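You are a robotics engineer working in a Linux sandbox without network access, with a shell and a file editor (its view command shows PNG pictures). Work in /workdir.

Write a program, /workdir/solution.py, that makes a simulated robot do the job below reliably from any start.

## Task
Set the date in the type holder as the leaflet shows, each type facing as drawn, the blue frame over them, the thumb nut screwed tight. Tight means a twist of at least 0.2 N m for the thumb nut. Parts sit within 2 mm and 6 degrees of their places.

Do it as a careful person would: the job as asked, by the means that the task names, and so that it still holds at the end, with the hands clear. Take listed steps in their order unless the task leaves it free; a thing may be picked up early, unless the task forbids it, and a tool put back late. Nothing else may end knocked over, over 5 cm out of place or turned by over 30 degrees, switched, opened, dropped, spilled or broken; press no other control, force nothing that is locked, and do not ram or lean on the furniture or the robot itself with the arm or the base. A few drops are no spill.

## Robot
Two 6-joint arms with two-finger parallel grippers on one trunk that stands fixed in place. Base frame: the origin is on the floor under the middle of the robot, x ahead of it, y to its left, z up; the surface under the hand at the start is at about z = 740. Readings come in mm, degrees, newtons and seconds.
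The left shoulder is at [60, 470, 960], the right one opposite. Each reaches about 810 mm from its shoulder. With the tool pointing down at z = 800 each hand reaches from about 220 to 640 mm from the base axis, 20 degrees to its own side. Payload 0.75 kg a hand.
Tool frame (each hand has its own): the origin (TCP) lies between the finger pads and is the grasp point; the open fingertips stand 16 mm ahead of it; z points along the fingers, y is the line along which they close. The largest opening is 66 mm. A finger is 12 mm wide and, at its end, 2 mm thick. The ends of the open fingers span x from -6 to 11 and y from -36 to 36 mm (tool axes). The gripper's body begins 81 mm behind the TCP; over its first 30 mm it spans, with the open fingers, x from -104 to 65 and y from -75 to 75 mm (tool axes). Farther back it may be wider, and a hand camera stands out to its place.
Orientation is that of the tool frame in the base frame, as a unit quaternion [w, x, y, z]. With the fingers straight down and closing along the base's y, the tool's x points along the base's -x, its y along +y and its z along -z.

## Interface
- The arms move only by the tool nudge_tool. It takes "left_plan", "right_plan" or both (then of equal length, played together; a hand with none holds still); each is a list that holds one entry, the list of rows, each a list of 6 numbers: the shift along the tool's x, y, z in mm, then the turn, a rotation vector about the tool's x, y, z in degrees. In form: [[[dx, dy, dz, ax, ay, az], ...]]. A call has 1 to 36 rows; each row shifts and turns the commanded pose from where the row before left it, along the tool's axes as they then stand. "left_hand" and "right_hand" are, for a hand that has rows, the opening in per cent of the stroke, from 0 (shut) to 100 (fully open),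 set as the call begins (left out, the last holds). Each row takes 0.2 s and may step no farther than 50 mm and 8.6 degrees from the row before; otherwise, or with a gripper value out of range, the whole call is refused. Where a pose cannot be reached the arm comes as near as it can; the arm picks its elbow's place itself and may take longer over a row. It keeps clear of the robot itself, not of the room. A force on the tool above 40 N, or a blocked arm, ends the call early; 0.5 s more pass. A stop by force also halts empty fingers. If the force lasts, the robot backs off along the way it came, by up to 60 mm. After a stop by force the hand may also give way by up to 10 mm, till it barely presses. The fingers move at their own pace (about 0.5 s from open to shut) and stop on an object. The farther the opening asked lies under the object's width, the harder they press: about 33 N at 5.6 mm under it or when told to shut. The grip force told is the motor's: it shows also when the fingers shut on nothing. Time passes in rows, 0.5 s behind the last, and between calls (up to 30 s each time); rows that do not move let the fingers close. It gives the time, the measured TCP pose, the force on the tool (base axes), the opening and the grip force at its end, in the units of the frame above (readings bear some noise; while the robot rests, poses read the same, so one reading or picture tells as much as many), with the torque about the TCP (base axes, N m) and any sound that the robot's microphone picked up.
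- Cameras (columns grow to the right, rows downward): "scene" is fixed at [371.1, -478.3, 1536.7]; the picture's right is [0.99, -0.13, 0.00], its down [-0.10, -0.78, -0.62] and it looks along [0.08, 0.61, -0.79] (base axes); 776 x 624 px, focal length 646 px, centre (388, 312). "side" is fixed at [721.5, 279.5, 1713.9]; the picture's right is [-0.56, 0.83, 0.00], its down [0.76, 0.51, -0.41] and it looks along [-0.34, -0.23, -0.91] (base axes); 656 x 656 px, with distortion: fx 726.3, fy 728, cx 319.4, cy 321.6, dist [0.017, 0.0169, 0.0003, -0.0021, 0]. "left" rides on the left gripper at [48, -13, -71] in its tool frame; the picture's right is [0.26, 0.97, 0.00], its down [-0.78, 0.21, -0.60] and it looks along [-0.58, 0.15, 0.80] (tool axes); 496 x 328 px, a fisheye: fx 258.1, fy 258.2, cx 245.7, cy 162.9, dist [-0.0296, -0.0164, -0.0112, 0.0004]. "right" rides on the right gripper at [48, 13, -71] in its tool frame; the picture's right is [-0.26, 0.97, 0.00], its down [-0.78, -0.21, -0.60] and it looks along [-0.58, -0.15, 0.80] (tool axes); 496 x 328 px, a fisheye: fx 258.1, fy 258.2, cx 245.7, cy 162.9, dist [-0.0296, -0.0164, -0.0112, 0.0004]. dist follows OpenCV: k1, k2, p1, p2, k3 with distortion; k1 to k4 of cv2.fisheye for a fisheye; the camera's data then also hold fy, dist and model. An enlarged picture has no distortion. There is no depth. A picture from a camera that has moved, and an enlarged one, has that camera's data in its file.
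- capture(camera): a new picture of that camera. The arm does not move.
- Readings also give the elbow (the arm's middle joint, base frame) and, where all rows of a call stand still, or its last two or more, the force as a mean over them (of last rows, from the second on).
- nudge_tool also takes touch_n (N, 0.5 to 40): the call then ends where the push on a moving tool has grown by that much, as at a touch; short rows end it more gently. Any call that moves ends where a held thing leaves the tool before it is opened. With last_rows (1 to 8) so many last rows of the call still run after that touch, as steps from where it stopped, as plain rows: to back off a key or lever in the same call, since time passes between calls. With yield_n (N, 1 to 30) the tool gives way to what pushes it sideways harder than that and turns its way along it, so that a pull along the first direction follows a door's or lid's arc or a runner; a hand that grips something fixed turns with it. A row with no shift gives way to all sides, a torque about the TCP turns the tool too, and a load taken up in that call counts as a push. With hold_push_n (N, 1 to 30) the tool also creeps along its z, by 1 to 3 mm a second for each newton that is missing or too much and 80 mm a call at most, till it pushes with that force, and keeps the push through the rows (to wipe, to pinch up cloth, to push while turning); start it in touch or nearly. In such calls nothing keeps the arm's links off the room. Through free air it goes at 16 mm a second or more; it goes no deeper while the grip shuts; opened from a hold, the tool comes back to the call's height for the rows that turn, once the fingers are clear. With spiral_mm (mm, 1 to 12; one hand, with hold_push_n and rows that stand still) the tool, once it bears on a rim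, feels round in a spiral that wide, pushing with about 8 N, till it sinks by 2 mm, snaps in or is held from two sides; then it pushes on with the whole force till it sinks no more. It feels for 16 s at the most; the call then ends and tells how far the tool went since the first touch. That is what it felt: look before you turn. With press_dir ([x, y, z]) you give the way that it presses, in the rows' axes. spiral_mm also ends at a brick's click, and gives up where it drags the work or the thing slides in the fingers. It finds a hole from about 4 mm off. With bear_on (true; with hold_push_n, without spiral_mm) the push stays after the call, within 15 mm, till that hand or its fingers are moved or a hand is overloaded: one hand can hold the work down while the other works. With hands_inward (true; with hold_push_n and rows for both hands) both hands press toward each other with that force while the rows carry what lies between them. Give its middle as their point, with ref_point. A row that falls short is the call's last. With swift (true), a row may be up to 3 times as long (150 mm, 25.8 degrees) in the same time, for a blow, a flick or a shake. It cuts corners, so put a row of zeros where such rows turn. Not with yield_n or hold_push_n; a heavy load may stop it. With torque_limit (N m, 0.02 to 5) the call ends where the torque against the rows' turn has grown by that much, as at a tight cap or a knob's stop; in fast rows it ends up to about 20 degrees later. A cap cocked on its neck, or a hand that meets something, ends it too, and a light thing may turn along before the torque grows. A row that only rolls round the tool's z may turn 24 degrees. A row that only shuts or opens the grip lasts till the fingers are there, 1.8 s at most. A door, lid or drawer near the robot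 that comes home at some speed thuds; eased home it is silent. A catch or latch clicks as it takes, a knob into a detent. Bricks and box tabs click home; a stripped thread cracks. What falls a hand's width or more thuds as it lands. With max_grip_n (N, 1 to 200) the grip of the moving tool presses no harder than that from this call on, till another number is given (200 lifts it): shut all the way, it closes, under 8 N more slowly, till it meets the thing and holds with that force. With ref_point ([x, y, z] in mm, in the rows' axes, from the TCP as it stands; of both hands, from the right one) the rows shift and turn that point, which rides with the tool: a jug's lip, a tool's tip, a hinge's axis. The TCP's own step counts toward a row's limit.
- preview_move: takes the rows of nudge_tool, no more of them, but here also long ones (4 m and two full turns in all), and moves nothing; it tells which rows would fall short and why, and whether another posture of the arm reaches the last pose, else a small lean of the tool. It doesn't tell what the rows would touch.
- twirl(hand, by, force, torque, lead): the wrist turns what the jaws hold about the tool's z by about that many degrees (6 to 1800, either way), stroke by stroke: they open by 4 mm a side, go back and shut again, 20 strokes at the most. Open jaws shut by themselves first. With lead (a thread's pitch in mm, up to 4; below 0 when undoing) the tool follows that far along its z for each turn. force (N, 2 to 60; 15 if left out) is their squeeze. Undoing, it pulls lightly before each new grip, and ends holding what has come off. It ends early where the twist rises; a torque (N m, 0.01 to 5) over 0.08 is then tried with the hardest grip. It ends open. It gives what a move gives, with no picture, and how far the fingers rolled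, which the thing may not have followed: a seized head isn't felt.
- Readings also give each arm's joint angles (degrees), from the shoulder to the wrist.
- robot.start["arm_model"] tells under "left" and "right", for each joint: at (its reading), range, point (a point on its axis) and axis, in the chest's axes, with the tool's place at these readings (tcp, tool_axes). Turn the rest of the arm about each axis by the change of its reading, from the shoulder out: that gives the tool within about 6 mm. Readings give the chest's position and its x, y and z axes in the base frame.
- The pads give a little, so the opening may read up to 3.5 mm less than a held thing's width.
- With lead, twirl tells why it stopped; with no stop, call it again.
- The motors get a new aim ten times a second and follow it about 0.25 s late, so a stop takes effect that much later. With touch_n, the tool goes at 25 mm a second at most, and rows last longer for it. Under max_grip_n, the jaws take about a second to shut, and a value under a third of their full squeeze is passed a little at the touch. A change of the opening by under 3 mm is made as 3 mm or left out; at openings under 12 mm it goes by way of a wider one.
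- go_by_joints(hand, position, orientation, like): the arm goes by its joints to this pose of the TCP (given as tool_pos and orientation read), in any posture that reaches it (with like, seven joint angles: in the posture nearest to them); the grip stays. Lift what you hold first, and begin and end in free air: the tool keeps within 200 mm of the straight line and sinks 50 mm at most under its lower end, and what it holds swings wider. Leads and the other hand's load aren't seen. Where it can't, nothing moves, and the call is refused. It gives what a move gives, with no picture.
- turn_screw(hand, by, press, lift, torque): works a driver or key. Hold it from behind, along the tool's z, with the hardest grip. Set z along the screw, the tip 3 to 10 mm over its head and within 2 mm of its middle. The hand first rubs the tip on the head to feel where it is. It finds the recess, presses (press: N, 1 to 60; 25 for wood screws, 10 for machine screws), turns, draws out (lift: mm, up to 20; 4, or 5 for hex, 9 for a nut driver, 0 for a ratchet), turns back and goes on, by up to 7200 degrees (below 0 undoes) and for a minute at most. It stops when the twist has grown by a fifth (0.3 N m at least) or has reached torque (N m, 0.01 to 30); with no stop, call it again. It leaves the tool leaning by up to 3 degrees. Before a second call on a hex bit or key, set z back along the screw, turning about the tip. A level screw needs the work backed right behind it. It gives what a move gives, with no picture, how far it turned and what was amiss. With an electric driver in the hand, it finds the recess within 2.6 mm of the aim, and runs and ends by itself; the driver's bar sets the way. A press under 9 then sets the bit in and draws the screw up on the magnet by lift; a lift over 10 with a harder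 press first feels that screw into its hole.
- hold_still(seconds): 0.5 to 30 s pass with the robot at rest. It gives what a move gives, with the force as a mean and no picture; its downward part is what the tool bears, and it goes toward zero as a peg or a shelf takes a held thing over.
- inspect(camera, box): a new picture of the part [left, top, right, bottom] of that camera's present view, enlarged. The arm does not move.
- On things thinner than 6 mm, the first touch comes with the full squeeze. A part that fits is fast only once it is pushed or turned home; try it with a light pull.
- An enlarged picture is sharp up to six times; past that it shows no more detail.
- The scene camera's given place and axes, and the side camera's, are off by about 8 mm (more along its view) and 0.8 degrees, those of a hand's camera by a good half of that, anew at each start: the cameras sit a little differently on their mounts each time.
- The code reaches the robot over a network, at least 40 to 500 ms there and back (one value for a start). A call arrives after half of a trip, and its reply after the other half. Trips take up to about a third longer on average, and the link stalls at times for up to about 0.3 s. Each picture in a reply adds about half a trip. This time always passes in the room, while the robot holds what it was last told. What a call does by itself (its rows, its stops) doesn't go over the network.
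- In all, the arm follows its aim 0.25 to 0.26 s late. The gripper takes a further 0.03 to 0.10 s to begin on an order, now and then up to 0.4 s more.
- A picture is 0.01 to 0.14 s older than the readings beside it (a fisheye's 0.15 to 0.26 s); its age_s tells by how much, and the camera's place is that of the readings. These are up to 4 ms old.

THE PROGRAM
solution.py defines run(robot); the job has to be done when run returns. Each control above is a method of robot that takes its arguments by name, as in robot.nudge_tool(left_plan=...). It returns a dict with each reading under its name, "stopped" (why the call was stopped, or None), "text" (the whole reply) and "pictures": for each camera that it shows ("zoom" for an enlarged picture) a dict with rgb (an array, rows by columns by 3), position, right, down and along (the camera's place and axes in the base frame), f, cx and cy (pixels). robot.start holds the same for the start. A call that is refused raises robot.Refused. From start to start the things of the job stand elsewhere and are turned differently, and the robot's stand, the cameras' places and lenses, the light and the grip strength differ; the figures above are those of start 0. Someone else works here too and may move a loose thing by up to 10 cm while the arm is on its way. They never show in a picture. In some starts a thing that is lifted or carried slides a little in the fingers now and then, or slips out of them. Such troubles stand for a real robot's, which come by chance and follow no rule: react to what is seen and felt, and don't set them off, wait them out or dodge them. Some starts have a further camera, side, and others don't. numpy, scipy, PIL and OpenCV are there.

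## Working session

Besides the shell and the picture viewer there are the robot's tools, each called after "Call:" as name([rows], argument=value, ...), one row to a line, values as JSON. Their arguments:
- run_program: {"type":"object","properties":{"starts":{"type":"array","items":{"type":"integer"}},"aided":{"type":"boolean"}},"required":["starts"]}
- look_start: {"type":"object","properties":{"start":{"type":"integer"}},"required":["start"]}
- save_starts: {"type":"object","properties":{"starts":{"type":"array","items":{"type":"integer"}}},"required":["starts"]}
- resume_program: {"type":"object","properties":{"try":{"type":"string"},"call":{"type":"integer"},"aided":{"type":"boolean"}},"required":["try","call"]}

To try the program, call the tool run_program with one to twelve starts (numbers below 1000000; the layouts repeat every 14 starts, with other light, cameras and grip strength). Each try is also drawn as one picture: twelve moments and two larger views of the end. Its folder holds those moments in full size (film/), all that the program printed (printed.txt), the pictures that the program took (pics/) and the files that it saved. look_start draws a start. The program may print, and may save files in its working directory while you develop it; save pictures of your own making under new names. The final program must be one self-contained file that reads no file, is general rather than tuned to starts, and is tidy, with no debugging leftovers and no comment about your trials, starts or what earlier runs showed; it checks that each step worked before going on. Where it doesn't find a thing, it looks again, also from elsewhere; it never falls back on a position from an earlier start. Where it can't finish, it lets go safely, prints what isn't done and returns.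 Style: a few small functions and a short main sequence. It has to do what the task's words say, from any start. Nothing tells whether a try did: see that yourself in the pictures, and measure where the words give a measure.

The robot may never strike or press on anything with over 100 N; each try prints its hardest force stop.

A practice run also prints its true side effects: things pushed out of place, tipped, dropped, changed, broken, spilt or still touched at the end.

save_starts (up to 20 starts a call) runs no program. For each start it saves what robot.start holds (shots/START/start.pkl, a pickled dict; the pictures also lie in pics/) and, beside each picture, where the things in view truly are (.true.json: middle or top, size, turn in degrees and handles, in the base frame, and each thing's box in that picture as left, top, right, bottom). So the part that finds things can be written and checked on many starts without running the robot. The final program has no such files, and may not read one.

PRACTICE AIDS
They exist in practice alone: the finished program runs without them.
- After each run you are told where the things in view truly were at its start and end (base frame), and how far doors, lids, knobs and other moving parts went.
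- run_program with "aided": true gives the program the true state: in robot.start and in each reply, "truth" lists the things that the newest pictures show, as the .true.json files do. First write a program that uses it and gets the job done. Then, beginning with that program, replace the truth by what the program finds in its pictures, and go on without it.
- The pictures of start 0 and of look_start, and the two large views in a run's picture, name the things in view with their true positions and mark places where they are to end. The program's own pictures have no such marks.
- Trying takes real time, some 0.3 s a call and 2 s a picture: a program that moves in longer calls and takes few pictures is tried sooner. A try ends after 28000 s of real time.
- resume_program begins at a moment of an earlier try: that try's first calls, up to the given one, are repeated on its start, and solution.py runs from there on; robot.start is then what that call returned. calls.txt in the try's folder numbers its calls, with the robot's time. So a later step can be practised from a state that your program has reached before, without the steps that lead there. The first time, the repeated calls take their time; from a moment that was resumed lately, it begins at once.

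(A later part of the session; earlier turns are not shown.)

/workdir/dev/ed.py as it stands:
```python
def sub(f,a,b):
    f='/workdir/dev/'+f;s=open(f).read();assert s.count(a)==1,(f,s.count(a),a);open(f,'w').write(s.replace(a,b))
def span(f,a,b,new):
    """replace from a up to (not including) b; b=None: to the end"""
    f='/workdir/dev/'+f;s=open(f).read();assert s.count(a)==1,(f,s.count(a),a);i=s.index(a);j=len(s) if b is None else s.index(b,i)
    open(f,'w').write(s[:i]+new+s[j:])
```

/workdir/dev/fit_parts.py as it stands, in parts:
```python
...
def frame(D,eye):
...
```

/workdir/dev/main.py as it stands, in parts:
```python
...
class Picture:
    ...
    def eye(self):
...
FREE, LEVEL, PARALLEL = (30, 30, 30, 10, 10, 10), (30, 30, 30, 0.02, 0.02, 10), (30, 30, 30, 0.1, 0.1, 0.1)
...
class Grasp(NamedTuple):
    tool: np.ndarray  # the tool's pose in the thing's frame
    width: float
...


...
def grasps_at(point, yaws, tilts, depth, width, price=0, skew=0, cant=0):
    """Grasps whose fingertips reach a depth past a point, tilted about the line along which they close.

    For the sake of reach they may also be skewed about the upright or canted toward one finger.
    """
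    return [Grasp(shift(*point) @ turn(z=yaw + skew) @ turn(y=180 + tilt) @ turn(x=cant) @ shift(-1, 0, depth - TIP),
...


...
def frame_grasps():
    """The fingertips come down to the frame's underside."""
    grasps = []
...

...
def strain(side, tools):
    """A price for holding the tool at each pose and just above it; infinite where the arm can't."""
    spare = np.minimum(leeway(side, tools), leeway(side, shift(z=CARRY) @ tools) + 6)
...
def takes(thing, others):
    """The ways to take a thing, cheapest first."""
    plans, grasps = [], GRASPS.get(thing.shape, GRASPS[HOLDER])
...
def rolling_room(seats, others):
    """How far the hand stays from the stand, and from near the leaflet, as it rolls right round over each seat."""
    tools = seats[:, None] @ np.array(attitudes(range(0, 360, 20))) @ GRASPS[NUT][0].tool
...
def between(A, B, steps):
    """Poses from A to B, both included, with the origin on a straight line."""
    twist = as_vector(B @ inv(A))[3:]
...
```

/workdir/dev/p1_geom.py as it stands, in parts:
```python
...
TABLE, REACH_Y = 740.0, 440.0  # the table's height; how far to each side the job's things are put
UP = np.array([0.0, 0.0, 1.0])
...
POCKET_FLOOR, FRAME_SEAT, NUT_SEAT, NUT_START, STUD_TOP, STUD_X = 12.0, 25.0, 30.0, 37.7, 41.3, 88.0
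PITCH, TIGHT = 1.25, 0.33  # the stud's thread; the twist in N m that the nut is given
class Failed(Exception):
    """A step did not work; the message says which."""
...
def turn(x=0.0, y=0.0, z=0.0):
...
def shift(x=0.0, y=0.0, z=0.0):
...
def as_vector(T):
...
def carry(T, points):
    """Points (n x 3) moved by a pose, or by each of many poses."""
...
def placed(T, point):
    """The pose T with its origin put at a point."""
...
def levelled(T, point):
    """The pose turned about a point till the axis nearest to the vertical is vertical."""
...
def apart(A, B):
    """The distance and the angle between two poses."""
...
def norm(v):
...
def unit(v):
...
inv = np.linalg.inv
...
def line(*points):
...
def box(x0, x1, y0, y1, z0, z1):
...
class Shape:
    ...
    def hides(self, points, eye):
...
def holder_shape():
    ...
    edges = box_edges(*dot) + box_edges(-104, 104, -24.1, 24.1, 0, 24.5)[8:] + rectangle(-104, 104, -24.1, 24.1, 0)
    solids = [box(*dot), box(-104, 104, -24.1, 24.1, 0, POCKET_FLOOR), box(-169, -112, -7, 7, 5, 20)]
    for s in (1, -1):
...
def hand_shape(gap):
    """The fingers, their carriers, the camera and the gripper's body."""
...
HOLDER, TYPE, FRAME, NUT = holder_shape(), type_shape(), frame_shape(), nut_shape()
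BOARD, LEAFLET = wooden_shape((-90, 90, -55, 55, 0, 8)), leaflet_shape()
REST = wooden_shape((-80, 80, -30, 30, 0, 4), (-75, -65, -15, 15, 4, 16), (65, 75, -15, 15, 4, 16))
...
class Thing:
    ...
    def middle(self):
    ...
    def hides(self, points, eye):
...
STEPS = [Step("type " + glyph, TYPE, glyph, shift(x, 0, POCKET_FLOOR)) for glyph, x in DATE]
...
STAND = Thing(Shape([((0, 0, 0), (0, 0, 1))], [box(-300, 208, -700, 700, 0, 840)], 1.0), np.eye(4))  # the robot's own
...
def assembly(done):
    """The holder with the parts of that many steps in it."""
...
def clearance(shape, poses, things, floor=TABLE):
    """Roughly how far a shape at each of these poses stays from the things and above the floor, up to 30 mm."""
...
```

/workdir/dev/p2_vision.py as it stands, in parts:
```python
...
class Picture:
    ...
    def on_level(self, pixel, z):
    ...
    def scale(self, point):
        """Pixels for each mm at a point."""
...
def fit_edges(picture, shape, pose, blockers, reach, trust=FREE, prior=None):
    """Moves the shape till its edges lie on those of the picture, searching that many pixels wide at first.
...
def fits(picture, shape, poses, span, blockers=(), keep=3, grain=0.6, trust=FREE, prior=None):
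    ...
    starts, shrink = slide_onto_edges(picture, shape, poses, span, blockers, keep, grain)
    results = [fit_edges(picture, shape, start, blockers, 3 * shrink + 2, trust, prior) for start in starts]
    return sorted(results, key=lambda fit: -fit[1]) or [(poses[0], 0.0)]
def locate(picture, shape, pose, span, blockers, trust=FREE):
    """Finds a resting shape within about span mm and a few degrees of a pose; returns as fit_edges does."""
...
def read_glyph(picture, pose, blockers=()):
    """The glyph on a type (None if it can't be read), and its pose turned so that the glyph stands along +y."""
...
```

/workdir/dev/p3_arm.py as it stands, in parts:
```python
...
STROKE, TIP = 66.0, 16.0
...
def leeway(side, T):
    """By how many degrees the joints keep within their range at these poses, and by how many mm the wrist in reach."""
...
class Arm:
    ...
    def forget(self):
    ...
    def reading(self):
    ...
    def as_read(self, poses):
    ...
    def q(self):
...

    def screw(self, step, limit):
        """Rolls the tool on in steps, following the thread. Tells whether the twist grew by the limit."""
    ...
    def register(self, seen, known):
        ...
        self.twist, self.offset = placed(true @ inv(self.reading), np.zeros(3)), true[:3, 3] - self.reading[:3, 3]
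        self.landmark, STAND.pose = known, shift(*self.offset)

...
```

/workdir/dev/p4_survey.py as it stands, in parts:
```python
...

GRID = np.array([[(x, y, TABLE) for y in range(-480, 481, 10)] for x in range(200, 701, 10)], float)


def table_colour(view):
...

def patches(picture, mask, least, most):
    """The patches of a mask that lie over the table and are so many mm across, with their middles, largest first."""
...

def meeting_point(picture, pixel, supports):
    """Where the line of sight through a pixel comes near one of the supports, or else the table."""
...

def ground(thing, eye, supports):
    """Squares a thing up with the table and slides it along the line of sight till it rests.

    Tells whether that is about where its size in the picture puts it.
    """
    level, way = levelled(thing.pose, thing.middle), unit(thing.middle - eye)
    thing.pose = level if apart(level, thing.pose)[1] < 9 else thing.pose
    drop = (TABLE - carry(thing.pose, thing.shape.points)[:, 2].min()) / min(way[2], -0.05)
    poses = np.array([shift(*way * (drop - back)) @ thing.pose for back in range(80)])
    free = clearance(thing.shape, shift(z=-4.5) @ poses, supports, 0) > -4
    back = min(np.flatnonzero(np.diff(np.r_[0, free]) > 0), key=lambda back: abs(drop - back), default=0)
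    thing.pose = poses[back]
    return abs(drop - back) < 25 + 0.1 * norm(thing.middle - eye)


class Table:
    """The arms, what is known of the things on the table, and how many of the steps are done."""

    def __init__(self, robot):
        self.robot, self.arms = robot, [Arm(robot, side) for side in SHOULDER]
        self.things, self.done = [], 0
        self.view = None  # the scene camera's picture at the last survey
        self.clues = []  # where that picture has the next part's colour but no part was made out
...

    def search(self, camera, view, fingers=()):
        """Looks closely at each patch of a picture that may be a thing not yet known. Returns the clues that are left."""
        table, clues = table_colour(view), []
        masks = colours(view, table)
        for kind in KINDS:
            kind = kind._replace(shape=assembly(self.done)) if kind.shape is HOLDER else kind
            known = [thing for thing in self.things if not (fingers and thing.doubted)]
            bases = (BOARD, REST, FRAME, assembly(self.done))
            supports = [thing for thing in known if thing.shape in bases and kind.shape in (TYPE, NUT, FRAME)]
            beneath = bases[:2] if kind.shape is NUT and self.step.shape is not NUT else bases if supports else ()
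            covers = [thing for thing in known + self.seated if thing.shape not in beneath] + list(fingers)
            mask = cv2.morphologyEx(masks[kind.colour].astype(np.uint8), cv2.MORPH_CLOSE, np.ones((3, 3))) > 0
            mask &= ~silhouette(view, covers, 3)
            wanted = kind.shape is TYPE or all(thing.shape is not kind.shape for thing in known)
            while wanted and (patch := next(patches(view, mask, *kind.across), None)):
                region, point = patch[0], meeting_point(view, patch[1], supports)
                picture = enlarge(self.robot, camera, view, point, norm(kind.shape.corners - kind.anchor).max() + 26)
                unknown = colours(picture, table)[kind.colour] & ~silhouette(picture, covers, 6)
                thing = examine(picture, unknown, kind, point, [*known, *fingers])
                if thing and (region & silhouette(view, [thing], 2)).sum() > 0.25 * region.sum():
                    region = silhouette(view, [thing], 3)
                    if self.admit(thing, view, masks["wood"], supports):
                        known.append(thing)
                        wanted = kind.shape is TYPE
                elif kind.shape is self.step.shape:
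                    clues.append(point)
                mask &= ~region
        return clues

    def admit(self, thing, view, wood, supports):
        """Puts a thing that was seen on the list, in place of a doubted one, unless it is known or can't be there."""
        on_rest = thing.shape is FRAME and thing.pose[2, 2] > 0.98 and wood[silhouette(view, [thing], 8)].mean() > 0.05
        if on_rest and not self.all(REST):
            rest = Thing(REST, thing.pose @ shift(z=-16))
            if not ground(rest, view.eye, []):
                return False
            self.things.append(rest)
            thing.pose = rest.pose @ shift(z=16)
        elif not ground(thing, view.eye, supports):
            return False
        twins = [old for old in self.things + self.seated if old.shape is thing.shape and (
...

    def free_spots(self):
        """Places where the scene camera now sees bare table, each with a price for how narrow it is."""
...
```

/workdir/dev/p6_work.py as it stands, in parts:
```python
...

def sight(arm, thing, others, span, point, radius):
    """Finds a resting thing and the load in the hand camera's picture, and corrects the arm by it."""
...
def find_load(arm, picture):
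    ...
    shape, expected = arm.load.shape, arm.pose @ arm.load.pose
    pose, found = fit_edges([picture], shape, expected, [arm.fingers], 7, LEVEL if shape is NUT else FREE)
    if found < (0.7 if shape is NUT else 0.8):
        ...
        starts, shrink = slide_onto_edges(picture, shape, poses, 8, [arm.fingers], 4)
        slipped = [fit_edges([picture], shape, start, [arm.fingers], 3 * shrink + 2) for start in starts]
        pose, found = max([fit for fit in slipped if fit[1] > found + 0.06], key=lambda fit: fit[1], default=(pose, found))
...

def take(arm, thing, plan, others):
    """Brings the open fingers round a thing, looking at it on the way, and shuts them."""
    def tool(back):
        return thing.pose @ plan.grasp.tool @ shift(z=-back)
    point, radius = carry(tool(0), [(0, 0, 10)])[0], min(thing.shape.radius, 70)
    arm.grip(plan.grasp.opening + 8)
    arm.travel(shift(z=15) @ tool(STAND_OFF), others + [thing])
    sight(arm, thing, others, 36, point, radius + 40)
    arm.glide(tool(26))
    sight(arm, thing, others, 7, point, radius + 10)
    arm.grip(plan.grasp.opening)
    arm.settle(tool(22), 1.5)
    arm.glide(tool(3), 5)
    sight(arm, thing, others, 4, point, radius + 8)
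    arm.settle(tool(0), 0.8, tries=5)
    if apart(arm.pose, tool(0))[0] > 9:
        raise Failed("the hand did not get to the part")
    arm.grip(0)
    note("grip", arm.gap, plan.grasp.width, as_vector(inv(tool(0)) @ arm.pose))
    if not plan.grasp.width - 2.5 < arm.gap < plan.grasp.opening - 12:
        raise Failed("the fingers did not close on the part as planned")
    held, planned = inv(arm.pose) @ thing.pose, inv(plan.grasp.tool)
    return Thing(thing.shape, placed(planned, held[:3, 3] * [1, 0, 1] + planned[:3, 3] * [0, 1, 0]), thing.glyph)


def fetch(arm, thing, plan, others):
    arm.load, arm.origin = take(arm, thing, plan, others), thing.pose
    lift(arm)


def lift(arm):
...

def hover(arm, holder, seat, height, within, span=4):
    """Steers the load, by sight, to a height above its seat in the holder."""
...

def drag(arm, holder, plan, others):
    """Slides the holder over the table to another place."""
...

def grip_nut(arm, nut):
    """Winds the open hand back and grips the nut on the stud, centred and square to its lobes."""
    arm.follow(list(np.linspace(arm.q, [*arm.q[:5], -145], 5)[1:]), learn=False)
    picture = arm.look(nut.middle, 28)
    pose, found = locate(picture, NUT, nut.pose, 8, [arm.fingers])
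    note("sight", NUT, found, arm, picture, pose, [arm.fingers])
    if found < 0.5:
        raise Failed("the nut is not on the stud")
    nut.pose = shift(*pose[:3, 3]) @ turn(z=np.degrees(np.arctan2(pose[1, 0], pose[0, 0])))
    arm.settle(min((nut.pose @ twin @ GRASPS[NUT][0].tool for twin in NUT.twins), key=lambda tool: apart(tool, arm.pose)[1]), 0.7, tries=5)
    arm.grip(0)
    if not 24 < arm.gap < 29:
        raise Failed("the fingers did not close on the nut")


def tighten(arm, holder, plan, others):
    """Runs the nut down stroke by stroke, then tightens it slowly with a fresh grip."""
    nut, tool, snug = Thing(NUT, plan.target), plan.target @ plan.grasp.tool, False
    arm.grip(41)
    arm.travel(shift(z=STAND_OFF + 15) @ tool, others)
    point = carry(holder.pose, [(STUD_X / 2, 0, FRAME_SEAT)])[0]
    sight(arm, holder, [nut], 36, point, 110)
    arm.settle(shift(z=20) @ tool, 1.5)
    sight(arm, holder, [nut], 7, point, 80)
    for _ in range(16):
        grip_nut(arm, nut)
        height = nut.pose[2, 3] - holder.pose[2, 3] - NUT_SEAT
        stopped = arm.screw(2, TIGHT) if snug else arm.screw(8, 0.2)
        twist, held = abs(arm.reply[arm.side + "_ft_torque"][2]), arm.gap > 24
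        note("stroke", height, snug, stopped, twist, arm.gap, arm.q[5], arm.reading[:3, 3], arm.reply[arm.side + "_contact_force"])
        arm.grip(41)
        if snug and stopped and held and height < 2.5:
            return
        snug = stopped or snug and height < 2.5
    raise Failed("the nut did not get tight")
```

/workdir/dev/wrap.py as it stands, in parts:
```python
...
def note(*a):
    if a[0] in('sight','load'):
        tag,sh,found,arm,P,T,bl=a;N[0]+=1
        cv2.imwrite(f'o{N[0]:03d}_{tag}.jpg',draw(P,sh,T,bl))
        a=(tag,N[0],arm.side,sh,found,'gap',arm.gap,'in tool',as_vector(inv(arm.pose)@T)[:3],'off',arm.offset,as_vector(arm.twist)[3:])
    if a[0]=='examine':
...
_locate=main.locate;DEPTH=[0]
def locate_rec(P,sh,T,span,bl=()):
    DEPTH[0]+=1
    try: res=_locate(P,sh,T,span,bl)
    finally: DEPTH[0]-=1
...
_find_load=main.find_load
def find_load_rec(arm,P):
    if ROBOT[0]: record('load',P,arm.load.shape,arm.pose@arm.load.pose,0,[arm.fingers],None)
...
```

```bash
cd /workdir/dev; python3 - <<'E'
from ed import *
f='p4_survey.py'
sub('p1_geom.py','box(-104, 104, -24.1, 24.1, 0, POCKET_FLOOR), box','box(-104, 104, -24.1, 24.1, 0, POCKET_FLOOR - 2.5), box')
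sub(f,'''for x in range(200, 701, 10)], float)
''','''for x in range(200, 701, 10)], float)
NEAR = 330.0  # a camera nearer than this sees a part well
''')
span(f,'def patches(','def meeting_point','''def patches(picture, mask, across, screens):
    """The patches of a mask that are so many mm across and lie on the open table, with their middles, largest first."""
    solid = cv2.morphologyEx(mask.astype(np.uint8), cv2.MORPH_OPEN, np.ones((3, 3)))
    _, labels, stats, middles = cv2.connectedComponentsWithStats(solid)
    for k in 1 + np.argsort(-stats[1:, 4]):
        point = picture.on_level(middles[k], TABLE + 13)
        if (215 < point[0] < 800 and abs(point[1]) < REACH_Y + 70 and across[0] < stats[k, 4] ** 0.5 / picture.scale(point) < across[1]
                and not any(thing.hides(point[None], picture.eye)[0] for thing in screens)):
            yield labels == k, middles[k]


''')
span(f,'def ground(','class Table:','''def ground(thing, eye, supports):
    """Squares a thing up with the table and slides it along the line of sight till it rests.

    Tells whether that is about where its size in the picture puts it. From near, the size is the better guide.
    """
    level, way, distance = levelled(thing.pose, thing.middle), unit(thing.middle - eye), norm(thing.middle - eye)
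    thing.pose = level if apart(level, thing.pose)[1] < 9 else thing.pose
    drop = (TABLE - carry(thing.pose, thing.shape.points)[:, 2].min()) / min(way[2], -0.05)
    poses = np.array([shift(*way * (drop - back)) @ thing.pose for back in range(80)])
    free = clearance(thing.shape, shift(z=-6.5) @ poses, supports, 0) > -4
    back = min(np.flatnonzero(np.diff(np.r_[0, free]) > 0), key=lambda back: abs(drop - back), default=0)
    thing.pose = poses[int(np.clip(drop, 0, 79)) if distance < NEAR and abs(drop - back) > 12 else back]
    return abs(drop - back) < 25 + 0.1 * distance


def same(old, new):
    """Whether two findings are of one thing."""
    alike = old.doubted or old.glyph and old.glyph == new.glyph
    return old.shape is new.shape and (new.shape is not TYPE or norm(old.middle - new.middle) < (35 if alike else 14))


''')
span(f,'    def search(','    def free_spots','''    def search(self, camera, view, fingers=()):
        """Looks closely at each patch of a picture that may be a thing not yet known. Returns the clues that are left."""
        table, clues, bases = table_colour(view), [], (BOARD, REST, FRAME, assembly(self.done))
        masks = colours(view, table)
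        for kind in KINDS:
            kind = kind._replace(shape=bases[-1]) if kind.shape is HOLDER else kind
            known = [thing for thing in self.things if not (fingers and thing.doubted)]
            wanted = kind.shape is TYPE or all(thing.shape is not kind.shape for thing in known + self.seated)
            beneath = bases if kind.shape in (TYPE, FRAME, self.step.shape) else bases[:2] if kind.shape is NUT else ()
            supports = [thing for thing in known if thing.shape in beneath]
            covers = [thing for thing in [*known, *self.seated, *fingers] if thing.shape not in (*beneath, LEAFLET)]
            mask = cv2.morphologyEx(masks[kind.colour].astype(np.uint8), cv2.MORPH_CLOSE, np.ones((3, 3))) > 0
            mask &= ~silhouette(view, covers, 3)
            while wanted and (patch := next(patches(view, mask, kind.across, self.all(LEAFLET)), None)):
                region, point = patch[0], meeting_point(view, patch[1], supports)
                picture = enlarge(self.robot, camera, view, point, norm(kind.shape.corners - kind.anchor).max() + 26)
                unknown = colours(picture, table)[kind.colour] & ~silhouette(picture, covers, 6)
                thing = examine(picture, unknown, kind, point, [*known, *fingers])
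                if thing and (region & silhouette(view, [thing], 2)).sum() > 0.25 * region.sum():
                    region = silhouette(view, [thing], 3)
                    if self.admit(thing, view, masks["wood"], supports):
                        known, covers, wanted = known + [thing], covers + [thing], kind.shape is TYPE
                elif kind.shape is self.step.shape:
                    clues.append(point)
                mask &= ~region
        return clues

    def admit(self, thing, view, wood, supports):
        """Puts a thing that was seen on the list, unless it is known for sure already or can't be there."""
        on_wood = thing.shape is FRAME and thing.pose[2, 2] > 0.98 and wood[silhouette(view, [thing], 8)].mean() > 0.05
        if on_wood and not self.all(REST) and ground(rest := Thing(REST, thing.pose @ shift(z=-16)), view.eye, []):
            self.things.append(rest)
            thing.pose = rest.pose @ shift(z=16)
        elif not ground(thing, view.eye, supports):
            return False
        twins = [old for old in self.things + self.seated if same(old, thing)]
        if not all(old.doubted for old in twins):
            return False
        unread = thing.shape is TYPE and not thing.glyph
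        sought = (thing.shape, thing.glyph) == (self.step.shape, self.step.glyph)
        thing.doubted = (unread or sought and self.wary) and norm(thing.middle - view.eye) > NEAR
        self.things = [old for old in self.things if old not in twins] + [thing]
        return True

''')
E
cat > p5_plan.py <<'E'
# ---------------------------------------------------------------- grasps and plans

class Grasp(NamedTuple):
    tool: np.ndarray  # the tool's pose in the thing's frame
    width: float
    opening: int
    price: float


class Plan(NamedTuple):
    arm: Arm
    grasp: Grasp
    target: np.ndarray
    price: float


def grasps_at(point, yaws, tilts, depth, width, price=0, skew=0, cant=0):
    """Grasps whose fingertips reach a depth past a point, tilted about the line along which they close.

    For the sake of reach they may also be skewed about the upright or canted toward one finger.
    """
    return [Grasp(shift(*point) @ turn(z=yaw + skew) @ turn(y=180 + tilt) @ turn(x=cant) @ shift(-1, 0, depth - TIP),
                  width, round(width + 15 + abs(skew) / 3.5), price) for yaw in yaws for tilt in tilts]


def type_grasps():
    """By the head, by the flat sides, skewed for far places, and by the foot or end to end for a fallen type."""
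    grasps = grasps_at((0, 0, 22), (0, 180), UPRIGHT, 5.3, 19.3) + grasps_at((0, 0, 22), (0, 180), LEANING[:14], 2, 19.3)
    grasps += grasps_at((0, 0, 16), (90, 270), UPRIGHT + LEANING, 3, 15.4, 2)
    for skew, (yaw, width) in itertools.product((13, -13, 27, -27), ((0, 19.3), (90, 15.1))):
        grasps += grasps_at((0, 0, 23.5), (yaw, yaw + 180), (40, -40, 50, -50), 6, width, 30 + abs(skew), skew)
    grasps += grasps_at((0, 0, 7), (0, 180), LEANING[14:], 2, 27.4, 10)
    for lie in LYING:
        grasps += [g._replace(tool=inv(lie) @ g.tool) for g in grasps_at(lie[:3, 3] * UP, (0, 180), (0, 25, -25), 3, 29.5, 40)]
    return grasps


def frame_grasps():
    """The fingertips come down to the frame's underside."""
    grasps = []
    for x, tilt, cant in itertools.product((0, 15, -15, 30, -30), (*UPRIGHT, 30, -30), (0, 2.5, -2.5)):
        height = 5 * np.sin(np.radians(abs(tilt))) + 21 * np.sin(np.radians(abs(cant)))
        grasps += grasps_at((x, 0, height), (0, 180), [tilt], 0, 41.4, abs(x) + abs(tilt) / 2 + 6 * abs(cant), cant=cant)
    return grasps


UPRIGHT, LEANING = [0, 10, -10, 20, -20], [s * tilt for tilt in range(30, 151, 10) for s in (1, -1)]
LYING = [shift(0, 15, 8 if a % 180 else 14) @ turn(x=90) @ turn(z=a) for a in (90, 270, 0, 180)]  # a type on each side
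GRASPS = {
    TYPE: type_grasps(),
    FRAME: frame_grasps(),
    NUT: grasps_at((0, 0, 6), range(0, 360, 30), UPRIGHT + LEANING, 2.5, 27),
    HOLDER: [grasp for x in (0, 30, -30, 60, -60, 90, -90)
             for grasp in grasps_at((x, 0, 12), (0, 180), range(-50, 51, 10), 3, 47.6, abs(x) / 3)],
}
VIEWS = np.array([turn(z=yaw) @ turn(y=180 + tilt) @ shift(back / 5, 0, -back)
                  for yaw in range(0, 360, 15) for tilt in (0, 20, -20, 40, -40) for back in (110, 160, 220, 300)])
CARRY, STAND_OFF = 62.0, 55.0  # how high things are carried; from how far the hand first looks at them


def lean(tools):
    return np.degrees(np.arccos(np.clip(-tools[..., 2, 2], -1, 1)))


def strain(arm, tools):
    """A price for holding the tool at each pose and just above it; infinite where the arm can't."""
    read = arm.as_read(tools)
    spare = np.minimum(leeway(arm.side, read), leeway(arm.side, shift(z=CARRY) @ read) + 6)
    return np.where((spare > 8) & (lean(tools) < 56), 1.5 * np.maximum(24 - spare, 0) + 0.3 * lean(tools), np.inf)


def crowding(tool, gap, things):
    """A price for how near the open hand comes to things on its way in and out. It may only brush a small part."""
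    hand, poses = hand_shape(round(gap)), np.array([tool @ shift(z=-back) for back in (0, 25, STAND_OFF)])
    large = clearance(hand, poses, [thing for thing in things if thing.shape not in (TYPE, NUT)]).min()
    room = min(large, clearance(hand, poses, [thing for thing in things if thing.shape in (TYPE, NUT)]).min())
    berth = clearance(hand, poses, [thing for thing in things if thing.shape is LEAFLET], 0).min()
    return 4 * max(9 - room, 0) + 60 * max(2 - room, 0) + 30 - berth if large > 2 and room > -3 else np.inf


def cheapest(plans):
    return sorted((plan for plan in plans if plan and plan.price < np.inf), key=lambda plan: plan.price)


def viewpoint(arm, point, heading, things):
    """The best place to look at a point from, with the fingers to both sides of a heading."""
    tools = shift(*point) @ VIEWS
    prices = strain(arm, tools) + 0.2 * norm(VIEWS[:, :3, 3]) + 40 * np.abs(tools[:, :3, 1] @ heading)
    for k in np.argsort(prices)[:np.isfinite(prices).sum()]:
        if clearance(hand_shape(STROKE), tools[k:k + 1], things)[0] > 25:
            return Plan(arm, None, tools[k], prices[k])


def takes(arms, thing, others):
    """The ways to take a thing, cheapest first."""
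    plans, grasps = [], GRASPS.get(thing.shape, GRASPS[HOLDER])
    tools = thing.pose @ np.array([grasp.tool for grasp in grasps])
    for arm in arms:
        plans += [Plan(arm, grasp, None, price + grasp.price + crowding(tool, grasp.opening, others) + 25 * arm.setbacks[id(grasp)])
                  for grasp, tool, price in zip(grasps, tools, strain(arm, tools)) if price < np.inf]
    return cheapest(plans)


def fittings(arms, step, holder, others):
    """The ways to fit a step's part, cheapest first. Their targets are in the holder's frame."""
    plans, seat, nut = [], holder.pose @ step.seat, step.shape is NUT
    if nut and rolling_room(seat[None], others)[0] < 3:
        return []
    for arm, grasp, twin in itertools.product(arms, GRASPS[step.shape], step.shape.twins):
        tool = seat @ twin @ grasp.tool
        if lean(tool) < (1 if nut else 21) and grasp.width > 18 and strain(arm, tool) < np.inf:
            price = strain(arm, tool) + 0.7 * lean(tool) + crowding(tool, grasp.width + 8, others)
            if nut:  # the camera should look along the holder, and the wrist have some way to roll
                price += 20 * (1 - tool[:3, 0] @ seat[:3, 0]) + max(arm.joints_for(tool)[5], 0) / 20
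            plans.append(Plan(arm, grasp, step.seat @ twin, price))
    return cheapest(plans)


def rolling_room(seats, others):
    """How far the hand stays from the stand, and from near the leaflet, as it rolls right round over each seat."""
    tools = seats[:, None] @ np.array(attitudes(range(0, 360, 20))) @ GRASPS[NUT][0].tool
    leaflets = [Thing(LEAFLET, thing.pose @ shift(y=-10)) for thing in others if thing.shape is LEAFLET]
    return clearance(hand_shape(40), tools.reshape(-1, 4, 4), leaflets, 0).reshape(len(seats), -1).min(1)


def direct_plans(ways_in, ways_out):
    """The ways to take a part and fit it with the same grasp."""
    return [b._replace(price=a.price + b.price) for a in ways_in for b in ways_out if a.arm is b.arm and a.grasp is b.grasp]


def staging_plan(arms, thing, ways_in, ways_out, others, spots, lie=np.eye(4)):
    """The cheapest way to set a part down on one of the free spots, best where it can be fitted from."""
    if not (ways_in and len(spots)):
        return None
    turns = np.array(attitudes(range(0, 360, 20)))
    poses = (np.array([shift(x, y, TABLE) for x, y, _ in spots])[:, None] @ turns).reshape(-1, 4, 4)
    places = np.repeat(spots[:, 2] + 0.03 * norm(spots[:, :2] - thing.middle[:2]), len(turns))
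    # A spot from which the part can only be moved on once more is the last resort.
    onward = ways_out[:12] + [Plan(arm, GRASPS[thing.shape][0], None, 150) for arm in arms]
    nexts = np.array([strain(way.arm, poses @ way.grasp.tool) + way.price + way.grasp.price for way in onward])
    useful = (nexts.min(0) < np.inf) & (np.abs(carry(poses, thing.shape.corners)[..., 1]).max(1) < REACH_Y)
    ways_in = [way for way in ways_in if lean(lie @ way.grasp.tool) < 56][:40]
    if not (ways_in and useful.any()):
        return None
    poses, places, nexts, best = poses[useful], places[useful], nexts[:, useful], Plan(None, None, None, np.inf)
    prices = np.array([way.price + strain(way.arm, poses @ lie @ way.grasp.tool) for way in ways_in]) + places + nexts.min(0)
    for i, k in zip(*np.unravel_index(np.argsort(prices, axis=None)[:400], prices.shape)):
        if prices[i, k] >= best.price - 3:
            break
        way, then, target = ways_in[i], onward[nexts[:, k].argmin()], poses[k] @ lie
        price = prices[i, k] + crowding(target @ way.grasp.tool, way.grasp.opening + 10, others)
        price += crowding(poses[k] @ then.grasp.tool, then.grasp.opening + 10, others)
        if price < best.price and clearance(thing.shape, target[None], others, 0)[0] > 12:
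            best = way._replace(target=target, price=price)
    return best if best.arm else None


def between(A, B, steps):
    """Poses from A to B, both included, with the origin on a straight line."""
    twist = as_vector(B @ inv(A))[3:]
    return np.array([placed(turn(*twist * k) @ A, A[:3, 3] + (B - A)[:3, 3] * k) for k in np.linspace(0, 1, steps + 1)])


def drag_plan(arms, holder, steps, next_arms, others):
    """The cheapest way to drag the holder to where the next step can be done by its arms, best also the later ones."""
    moves = np.array(list(itertools.product(range(-195, 61, 15), range(-165, 166, 15), range(-60, 61, 12))))
    poses = np.array([placed(turn(z=a) @ holder.pose, holder.pose[:3, 3] + (x, y, 0)) for x, y, a in moves])
    prices = 0.12 * norm(moves[:, :2]) + 0.2 * np.abs(moves[:, 2])
    for k, step in enumerate(steps):
        tools = [poses @ step.seat @ turn(z=a) @ GRASPS[step.shape][0].tool for a in (0, 180)]
        price = np.min([strain(arm, tool) for arm in (arms if k else next_arms) for tool in tools], axis=0)
        prices += np.minimum(price, 40) if k else 2 * price
    prices[(np.abs(carry(poses, HOLDER.corners)[..., 1]).max(1) > REACH_Y) | (norm(moves) < 25)] = np.inf
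    ways, plans = takes(arms, holder, others)[:12], []
    berth = min(12, clearance(HOLDER, holder.pose[None], others, 0)[0] - 1)
    for k in np.argsort(prices)[:1500]:
        if prices[k] == np.inf or len(plans) > 40:
            break
        if min(clearance(HOLDER, poses[k:k + 1], others, 0)[0], rolling_room(poses[k:k + 1] @ STEPS[-1].seat, others)[0]) > 14:
            path = between(holder.pose, poses[k], 12)
            for way in ways if clearance(HOLDER, path, others, 0).min() > berth else ():
                tools = path @ way.grasp.tool
                price = strain(way.arm, tools).max() + max(crowding(tool, STROKE, others) for tool in tools[4::4])
                plans += cheapest([way._replace(target=poses[k], price=way.price + prices[k] + price)])
    return min(plans, key=lambda plan: plan.price, default=None)


E
python3 - <<'E'
from ed import *
f='p6_work.py'
span(f,'def sight(','def find_load','''def take_bearing(arm, holder, others):
    """Finds how far the tool's true pose is from its reading, by a good look at the holder."""
    point, arm.landmark = carry(holder.pose, [(0, 0, 20)])[0], holder.pose
    if view := viewpoint(arm, point, holder.pose[:3, 0], others + [holder]):
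        arm.grip(STROKE)
        arm.travel(view.target, others + [holder])
        picture = arm.look(point, 150)
        pose, found = locate(picture, holder.shape, holder.pose, 45, [arm.fingers, *others])
        if found > 0.7:
            arm.register(pose, holder.pose)
        note("sight", holder.shape, found, arm, picture, pose, [arm.fingers, *others])
        note("BEARING", arm.side, found, view.price, lean(view.target), norm(view.target[:3, 3] - point), arm.offset, as_vector(arm.twist)[3:])
        arm.park(others + [holder])


def spot(picture, thing, span, blockers):
    """Finds a thing near its pose, as locate does. One that stood level still does, unless the picture says otherwise."""
    pose, found = thing.pose, 0.0
    if thing.pose[2, 2] > 0.99:
        pose, found = locate(picture, thing.shape, levelled(thing.pose, thing.middle), span, blockers, LEVEL)
    if found < 0.85 and thing.shape in (TYPE, FRAME, NUT):
        tilted = locate(picture, thing.shape, thing.pose, span, blockers)
        pose, found = tilted if tilted[1] > found + 0.08 else (pose, found)
    return pose, found


def sight(arm, thing, others, span, point, radius):
    """Finds a resting thing, and the load, in the hand camera's picture of what lies within a radius of a point."""
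    picture = arm.look(point, radius)
    blockers = [arm.fingers] + ([find_load(arm, picture)] if arm.load else []) + others
    pose, found = spot(picture, thing, span, blockers)
    note("sight", thing.shape, found, arm, picture, pose, blockers, thing.pose)
    if found < 0.6 or apart(pose, thing.pose)[1] > 20 or abs(Thing(thing.shape, pose).middle - thing.middle)[2] > 22:
        raise Failed("a part is not where it was")
    if thing.glyph:
        glyph, upright = read_glyph(picture, pose, blockers)
        if glyph and (glyph != thing.glyph or apart(upright, pose)[1] > 90):
            raise Failed("a type is not the one expected")
    thing.pose = pose
    return picture


''')
sub(f,'fit_edges([picture], shape, expected','fit_edges(picture, shape, expected')
sub(f,'fit_edges([picture], shape, start','fit_edges(picture, shape, start')
span(f,'def take(arm','    arm.settle(tool(0), 0.8','''def take(arm, thing, plan, others):
    """Brings the open fingers round a thing, looking at it on the way, and shuts them."""
    def tool(back):
        return thing.pose @ plan.grasp.tool @ shift(z=-back)

    def look(span, margin):
        sight(arm, thing, others, span, tool(-10)[:3, 3], min(thing.shape.radius, 70) + margin)
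    planned = thing.middle
    arm.grip(plan.grasp.opening + 8)
    arm.travel(shift(z=15) @ tool(STAND_OFF), others + [thing])
    look(30, 35)
    if norm(thing.middle - planned) > 12 and strain(arm, tool(0)) + crowding(tool(0), plan.grasp.opening, others) == np.inf:
        raise Failed("a part has been moved")
    arm.glide(tool(26))
    look(7, 10)
    arm.grip(plan.grasp.opening)
    arm.settle(tool(22), 1.5)
    arm.glide(tool(3), 5)
    look(4, 8)
''')
sub(f,'''    held, planned = inv(arm.pose) @ thing.pose, inv(plan.grasp.tool)
    return Thing(thing.shape, placed(planned, held[:3, 3] * [1, 0, 1] + planned[:3, 3] * [0, 1, 0]), thing.glyph)
''','''    seen, centred = inv(arm.pose) @ thing.pose, inv(plan.grasp.tool)
    return Thing(thing.shape, placed(centred, seen[:3, 3] * [1, 0, 1] + centred[:3, 3] * [0, 1, 0]), thing.glyph)
''')
span(f,'def hover(','def drag(','''def hover(arm, holder, seat, height, within):
    """Steers the load, by sight, to a height above its seat in the holder."""
    near = False
    for _ in range(5):
        arm.settle(holder.pose @ shift(z=height) @ seat @ inv(arm.load.pose), within, arm.load.pose[:3, 3], 5)
        if near:
            return
        sight_seat(arm, holder, seat, height, 4)
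        distance, angle = apart(holder.pose @ shift(z=height) @ seat, arm.pose @ arm.load.pose)
        near = distance < 4 * within + 1 and angle < 2 * within + 1
        note("hover", height, as_vector(inv(holder.pose @ shift(z=height) @ seat) @ arm.pose @ arm.load.pose))
    raise Failed("the hand did not come to rest over the holder")


def sight_seat(arm, holder, seat, height, span):
    point = (holder.pose @ seat)[:3, 3] + UP * (10 + height / 2)
    sight(arm, holder, [], span, point, (75 if arm.load.shape is FRAME else 46) + span)


def press_home(arm, seat):
    """Lowers the load into its seat step by step; if it catches, the hand feels round once. Tells whether it got there."""
    height, felt = (arm.pose @ arm.load.pose)[2, 3] - seat[2, 3], False
    for _ in range(9):
        before, height = height, lower(arm, shift(z=max(height - 7.5, -5)) @ seat)[2] - seat[2, 3]
        caught = height > before - 2.5
        note("press", height, as_vector(inv(seat) @ arm.pose @ arm.load.pose))
        if height < (1 if not caught else 2.2 if arm.load.shape is NUT else 4):
            return True
        if caught and felt:
            break
        if caught:
            arm.feel_round()
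            x, y, z = (arm.pose @ arm.load.pose)[:3, 3]
            seat, height, felt = placed(seat, (x, y, seat[2, 3])), z - seat[2, 3], True
    return False


def fit(arm, holder, seat, others):
    """Carries the load to the holder, lowers it into its seat, lets go and looks whether it sits there."""
    shape = arm.load.shape
    entry = {TYPE: 14, FRAME: 21, NUT: 8}[shape]
    arm.travel(holder.pose @ shift(z=entry + 30) @ seat @ inv(arm.load.pose), others)
    sight_seat(arm, holder, seat, entry + 22, 30)
    hover(arm, holder, seat, entry + 22, 1.3)
    for _ in range(3):
        hover(arm, holder, seat, entry, 0.7)
        if press_home(arm, holder.pose @ seat):
            break
        arm.glide(holder.pose @ shift(z=entry + 3) @ seat @ inv(arm.load.pose), 4)
    else:
        raise Failed("the part did not go into its seat")
    if shape is NUT:
        arm.screw(8, 0.2)
    let_go(arm, 9)
    part = Thing(shape, holder.pose @ seat)
    picture = sight(arm, holder, [part], 6, part.middle, 85 if shape is FRAME else 50)
    part.pose, found = spot(picture, Thing(shape, holder.pose @ seat), 3, [arm.fingers, holder])
    note("sight", part.shape, found, arm, picture, part.pose, [arm.fingers, holder], holder.pose @ seat)
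    if found < 0.5 or not sits(part, holder.pose @ seat):
        raise Failed("the part does not sit in its seat")


def sits(part, seat):
    """Whether a part is in its seat. The nut may be anywhere along the stud."""
    aside, above, angle = {TYPE: (2.5, 2.5, 6), FRAME: (2.5, 2.5, 2), NUT: (10, 14, 30)}[part.shape]
    miss = part.middle - Thing(part.shape, seat).middle
    turned = min(apart(part.pose @ twin, seat)[1] for twin in part.shape.twins)
    return norm(miss[:2]) < aside and abs(miss[2]) < above and turned < angle


''')
span(f,'def grip_nut(',None,'''def grip_nut(arm, nut):
    """Winds the open hand back and grips the nut on the stud, centred and square to its lobes."""
    arm.follow(list(np.linspace(arm.q, [*arm.q[:5], -145], 5)[1:]), learn=False)
    picture = arm.look(nut.middle, 28)
    pose, found = locate(picture, NUT, nut.pose, 8, [arm.fingers], LEVEL)
    note("sight", NUT, found, arm, picture, pose, [arm.fingers], nut.pose)
    if found < 0.5:
        raise Failed("the nut is not on the stud")
    nut.pose = levelled(pose, pose[:3, 3])
    tools = [nut.pose @ twin @ GRASPS[NUT][0].tool for twin in NUT.twins]
    arm.settle(min(tools, key=lambda tool: apart(tool, arm.pose)[1]), 0.7, tries=5)
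    arm.grip(0)
    if not 24 < arm.gap < 29:
        raise Failed("the fingers did not close on the nut")


def tighten(arm, holder, plan, others):
    """Runs the nut down stroke by stroke, then tightens it slowly with a fresh grip."""
    def look(span, radius):
        point = carry(holder.pose, [(STUD_X / 2, 0, FRAME_SEAT)])[0]
        sight(arm, holder, [Thing(NUT, holder.pose @ plan.target)], span, point, radius)
    tool, snug = plan.target @ plan.grasp.tool, False
    arm.grip(41)
    arm.travel(holder.pose @ shift(z=STAND_OFF + 15) @ tool, others)
    look(30, 110)
    arm.settle(holder.pose @ shift(z=20) @ tool, 1.5)
    look(7, 80)
    nut = Thing(NUT, holder.pose @ plan.target)
    for _ in range(16):
        grip_nut(arm, nut)
        height = nut.pose[2, 3] - holder.pose[2, 3] - NUT_SEAT
        stopped = arm.screw(2, TIGHT) if snug else arm.screw(8, 0.2)
        held = arm.gap > 24
        note("stroke", height, snug, stopped, arm.gap, arm.q[5], arm.reading[:3, 3], arm.reply[arm.side + "_contact_force"])
        arm.grip(41)
        if snug and stopped and held and height < 2.5:
            return
        snug = stopped or snug and height < 2.5
    raise Failed("the nut did not get tight")


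''')
sub('p3_arm.py','''    def screw(self''','''    def feel_round(self):
        """Presses the load down lightly and feels round for a way in."""
        options = {self.side + "_plan": [[[0.0] * 6] * 5], "press_dir": (-self.pose[2, :3]).tolist()}
        self.reply, self.aim = self.robot.nudge_tool(hold_push_n=8, spiral_mm=4, **options), None

    def screw(self''')
sub('p3_arm.py','self.landmark, STAND.pose = known, shift(*self.offset)','STAND.pose = shift(*self.offset)')
E
cat > p7_main.py <<'E'
# ---------------------------------------------------------------- the job

LOOKOUTS = ((1, 420, -260), (0, 420, 260), (1, 400, -40), (1, 300, -380), (0, 300, 120))  # an arm and a place over the table


def candidates(table):
    """The loose parts that the next step may use. A fallen type whose face can't be read is stood up first."""
    parts = table.all(table.step.shape)
    return ([part for part in parts if part.glyph == table.step.glyph]
            or [part for part in parts if not part.glyph and part.pose[2, 2] < 0.9])


def views(table):
    """Where to look from: near the doubted parts and the clues, near the holder, and then all over the table."""
    points = [part.middle for part in table.all(table.step.shape) if part.doubted] + table.clues[:2]
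    for point in points + [thing.middle for thing in table.all(assembly(table.done))]:
        yield from cheapest(viewpoint(arm, point, np.zeros(3), table.things) for arm in table.arms)[:1]
    for k, x, y in LOOKOUTS:
        yield Plan(table.arms[k], None, shift(x, y, TABLE + 200) @ turn(y=180), 0)


def look_around(table):
    """Looks with the hands' cameras till the holder and the next part are known for sure."""
    for view in views(table):
        if table.holder and not all(part.doubted for part in candidates(table)):
            break
        view.arm.grip(STROKE)
        view.arm.travel(view.target, table.things)
        note("LOOK", view.arm.side, as_vector(view.target))
        table.search(view.arm.side, view.arm.look(), [view.arm.fingers])
        view.arm.park(table.things)
    if not (table.holder and candidates(table)):
        raise Failed("a part was not found")


def look_over(table):
    """Brings what is known of the table, and each arm's bearing, up to date."""
    table.survey()
    if not table.holder:
        look_around(table)
    for arm in 2 * table.arms:
        if table.holder and (arm.landmark is None or apart(arm.landmark, table.holder.pose)[0] > 15):
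            take_bearing(arm, table.holder, table.besides(table.holder))
            table.survey()
    look_around(table)


def next_move(table):
    """The next move, its thing and its plan: to fit the part, else to set it down better, else to drag the holder."""
    step, holder, arms, parts = table.step, table.holder, table.arms, candidates(table)
    ways = [(part, takes(arms, part, table.besides(part)), fittings(arms, step, holder, table.besides(part))) for part in parts]
    moves = []
    for part, ways_in, ways_out in ways:
        if ways_out and step.shape is NUT and sits(part, holder.pose @ step.seat):
            return tighten, part, ways_out[0]
        moves += [(plan.price, fit, part, plan) for plan in direct_plans(ways_in, ways_out) if part.glyph == step.glyph]
    for lie in [np.eye(4)] + (LYING if step.shape is TYPE else []):
        for part, ways_in, ways_out in ways:
            if ways_in and ways_out and all(price > (np.inf if lie.trace() < 4 else 100) for price, *_ in moves):
                onward = ways_out if lie.trace() == 4 else []
                plan = staging_plan(arms, part, ways_in, onward, table.besides(part), table.free_spots(), lie)
                moves += [(plan.price + 40, set_down, part, plan)] if plan else []
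    if moves:
        return min(moves, key=lambda move: move[0])[1:]
    part, ways_in, ways_out = ways[0]
    if ways_in or takes(arms, part, [thing for thing in table.besides(part) if thing is not holder]) or not ways_out:
        next_arms = {way.arm for way in ways_in if step.shape is FRAME} or arms
        if plan := drag_plan(arms, holder, STEPS[table.done:], next_arms, table.besides(holder)):
            return drag, holder, plan
    raise Failed("there is no way to reach the part and its seat")


def advance(table):
    """Looks at the table and makes one move toward the next step."""
    look_over(table)
    holder, step = table.holder, table.step
    for part in candidates(table):
        if step.shape is not NUT and part.glyph == step.glyph and sits(part, holder.pose @ step.seat):
            return table.tick_off(part)
    move, thing, plan = next_move(table)
    note("MOVE", table.done, move.__name__, thing.shape, thing.glyph, thing.middle, plan.arm.side, plan.price, lean(thing.pose @ plan.grasp.tool), plan.grasp.width, as_vector(plan.target))
    arm = plan.arm
    others = table.things = table.besides(thing)
    if move is drag:
        return drag(arm, holder, plan, others)
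    if move is not tighten:
        fetch(arm, thing, plan, others)
        if move is set_down:
            return set_down(arm, plan.target, others)
        fit(arm, holder, plan.target, others)
    if step.shape is NUT:
        tighten(arm, holder, plan, others)
    table.tick_off(thing)


def withdraw(arm, table):
    """Sets down what the hand still holds, frees the fingers and parks the arm."""
    if arm.load:
        arm.relax()
    if arm.load and arm.gap > 10:
        lift(arm)
        way = Plan(arm, Grasp(inv(arm.load.pose), arm.gap, arm.gap + 15, 0), None, 0)
        load = Thing(arm.load.shape, arm.pose @ arm.load.pose)
        plan = staging_plan(table.arms, load, [way], [], table.things, table.free_spots())
        set_down(arm, plan.target if plan else arm.origin, table.things)
    arm.load = None
    if arm.reply[arm.side + "_grip_force"] > 5:
        let_go(arm, 14)
    if arm.pose[2, 3] < TABLE + 95:
        arm.glide(shift(z=TABLE + 100 - arm.pose[2, 3]) @ arm.pose)
    if not arm.calibrated:
        arm.grip(STROKE)
        arm.calibrate()
    arm.park(table.things)


def attempt(table, action):
    """Does something and tells whether it went well. If not, all that was known is checked again later."""
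    try:
        action(table)
        return True
    except (Failed, table.robot.Refused) as trouble:
        note("FAILED", str(trouble))
        print(f"Setback: {trouble}.")
        table.view, table.wary = None, True
        for arm in table.arms:
            if not arm.parked:
                arm.forget()
        return False


def clear_hands(table):
    for arm in table.arms:
        if not arm.parked:
            withdraw(arm, table)


def run(robot):
    table, tries = Table(robot), collections.Counter()
    while any(attempt(table, clear_hands) for _ in range(4)) and table.done < len(STEPS) and tries[table.done] < 12:
        tries[table.done] += 1
        attempt(table, advance)
    left = [step.name for step in STEPS[table.done:]]
    print("Not done: " + ", ".join(left) if left else "The date is set, the frame is on and the nut is tight.")
E
python3 - <<'E'
from ed import *
sub('p6_work.py','''def fetch(arm, thing, plan, others):
    arm.load, arm.origin = take(arm, thing, plan, others), thing.pose
''','''def fetch(arm, thing, plan, others):
    arm.setbacks[id(plan.grasp)] += 1
    arm.load, arm.origin = take(arm, thing, plan, others), thing.pose
    arm.setbacks[id(plan.grasp)] -= 1
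''')
sub('wrap.py',"""        tag,sh,found,arm,P,T,bl=a;N[0]+=1
""","""        tag,sh,found,arm,P,T,bl=a[:7];N[0]+=1
        d=[] if len(a)<8 else ['moved',np.r_[Thing(sh,T).middle-Thing(sh,a[7]).middle,as_vector(T@inv(a[7]))[3:]]]
""")
sub('wrap.py',"""as_vector(inv(arm.pose)@T)[:3],'off',arm.offset,as_vector(arm.twist)[3:])""","""as_vector(inv(arm.pose)@T)[:3],*d)""")
sub('wrap.py',"def locate_rec(P,sh,T,span,bl=()):","def locate_rec(P,sh,T,span,bl,trust=FREE):")
sub('wrap.py',"res=_locate(P,sh,T,span,bl)","res=_locate(P,sh,T,span,bl,trust)")
E
python3 build.py; python3 -c "import main"
```

```text
(no output)
```

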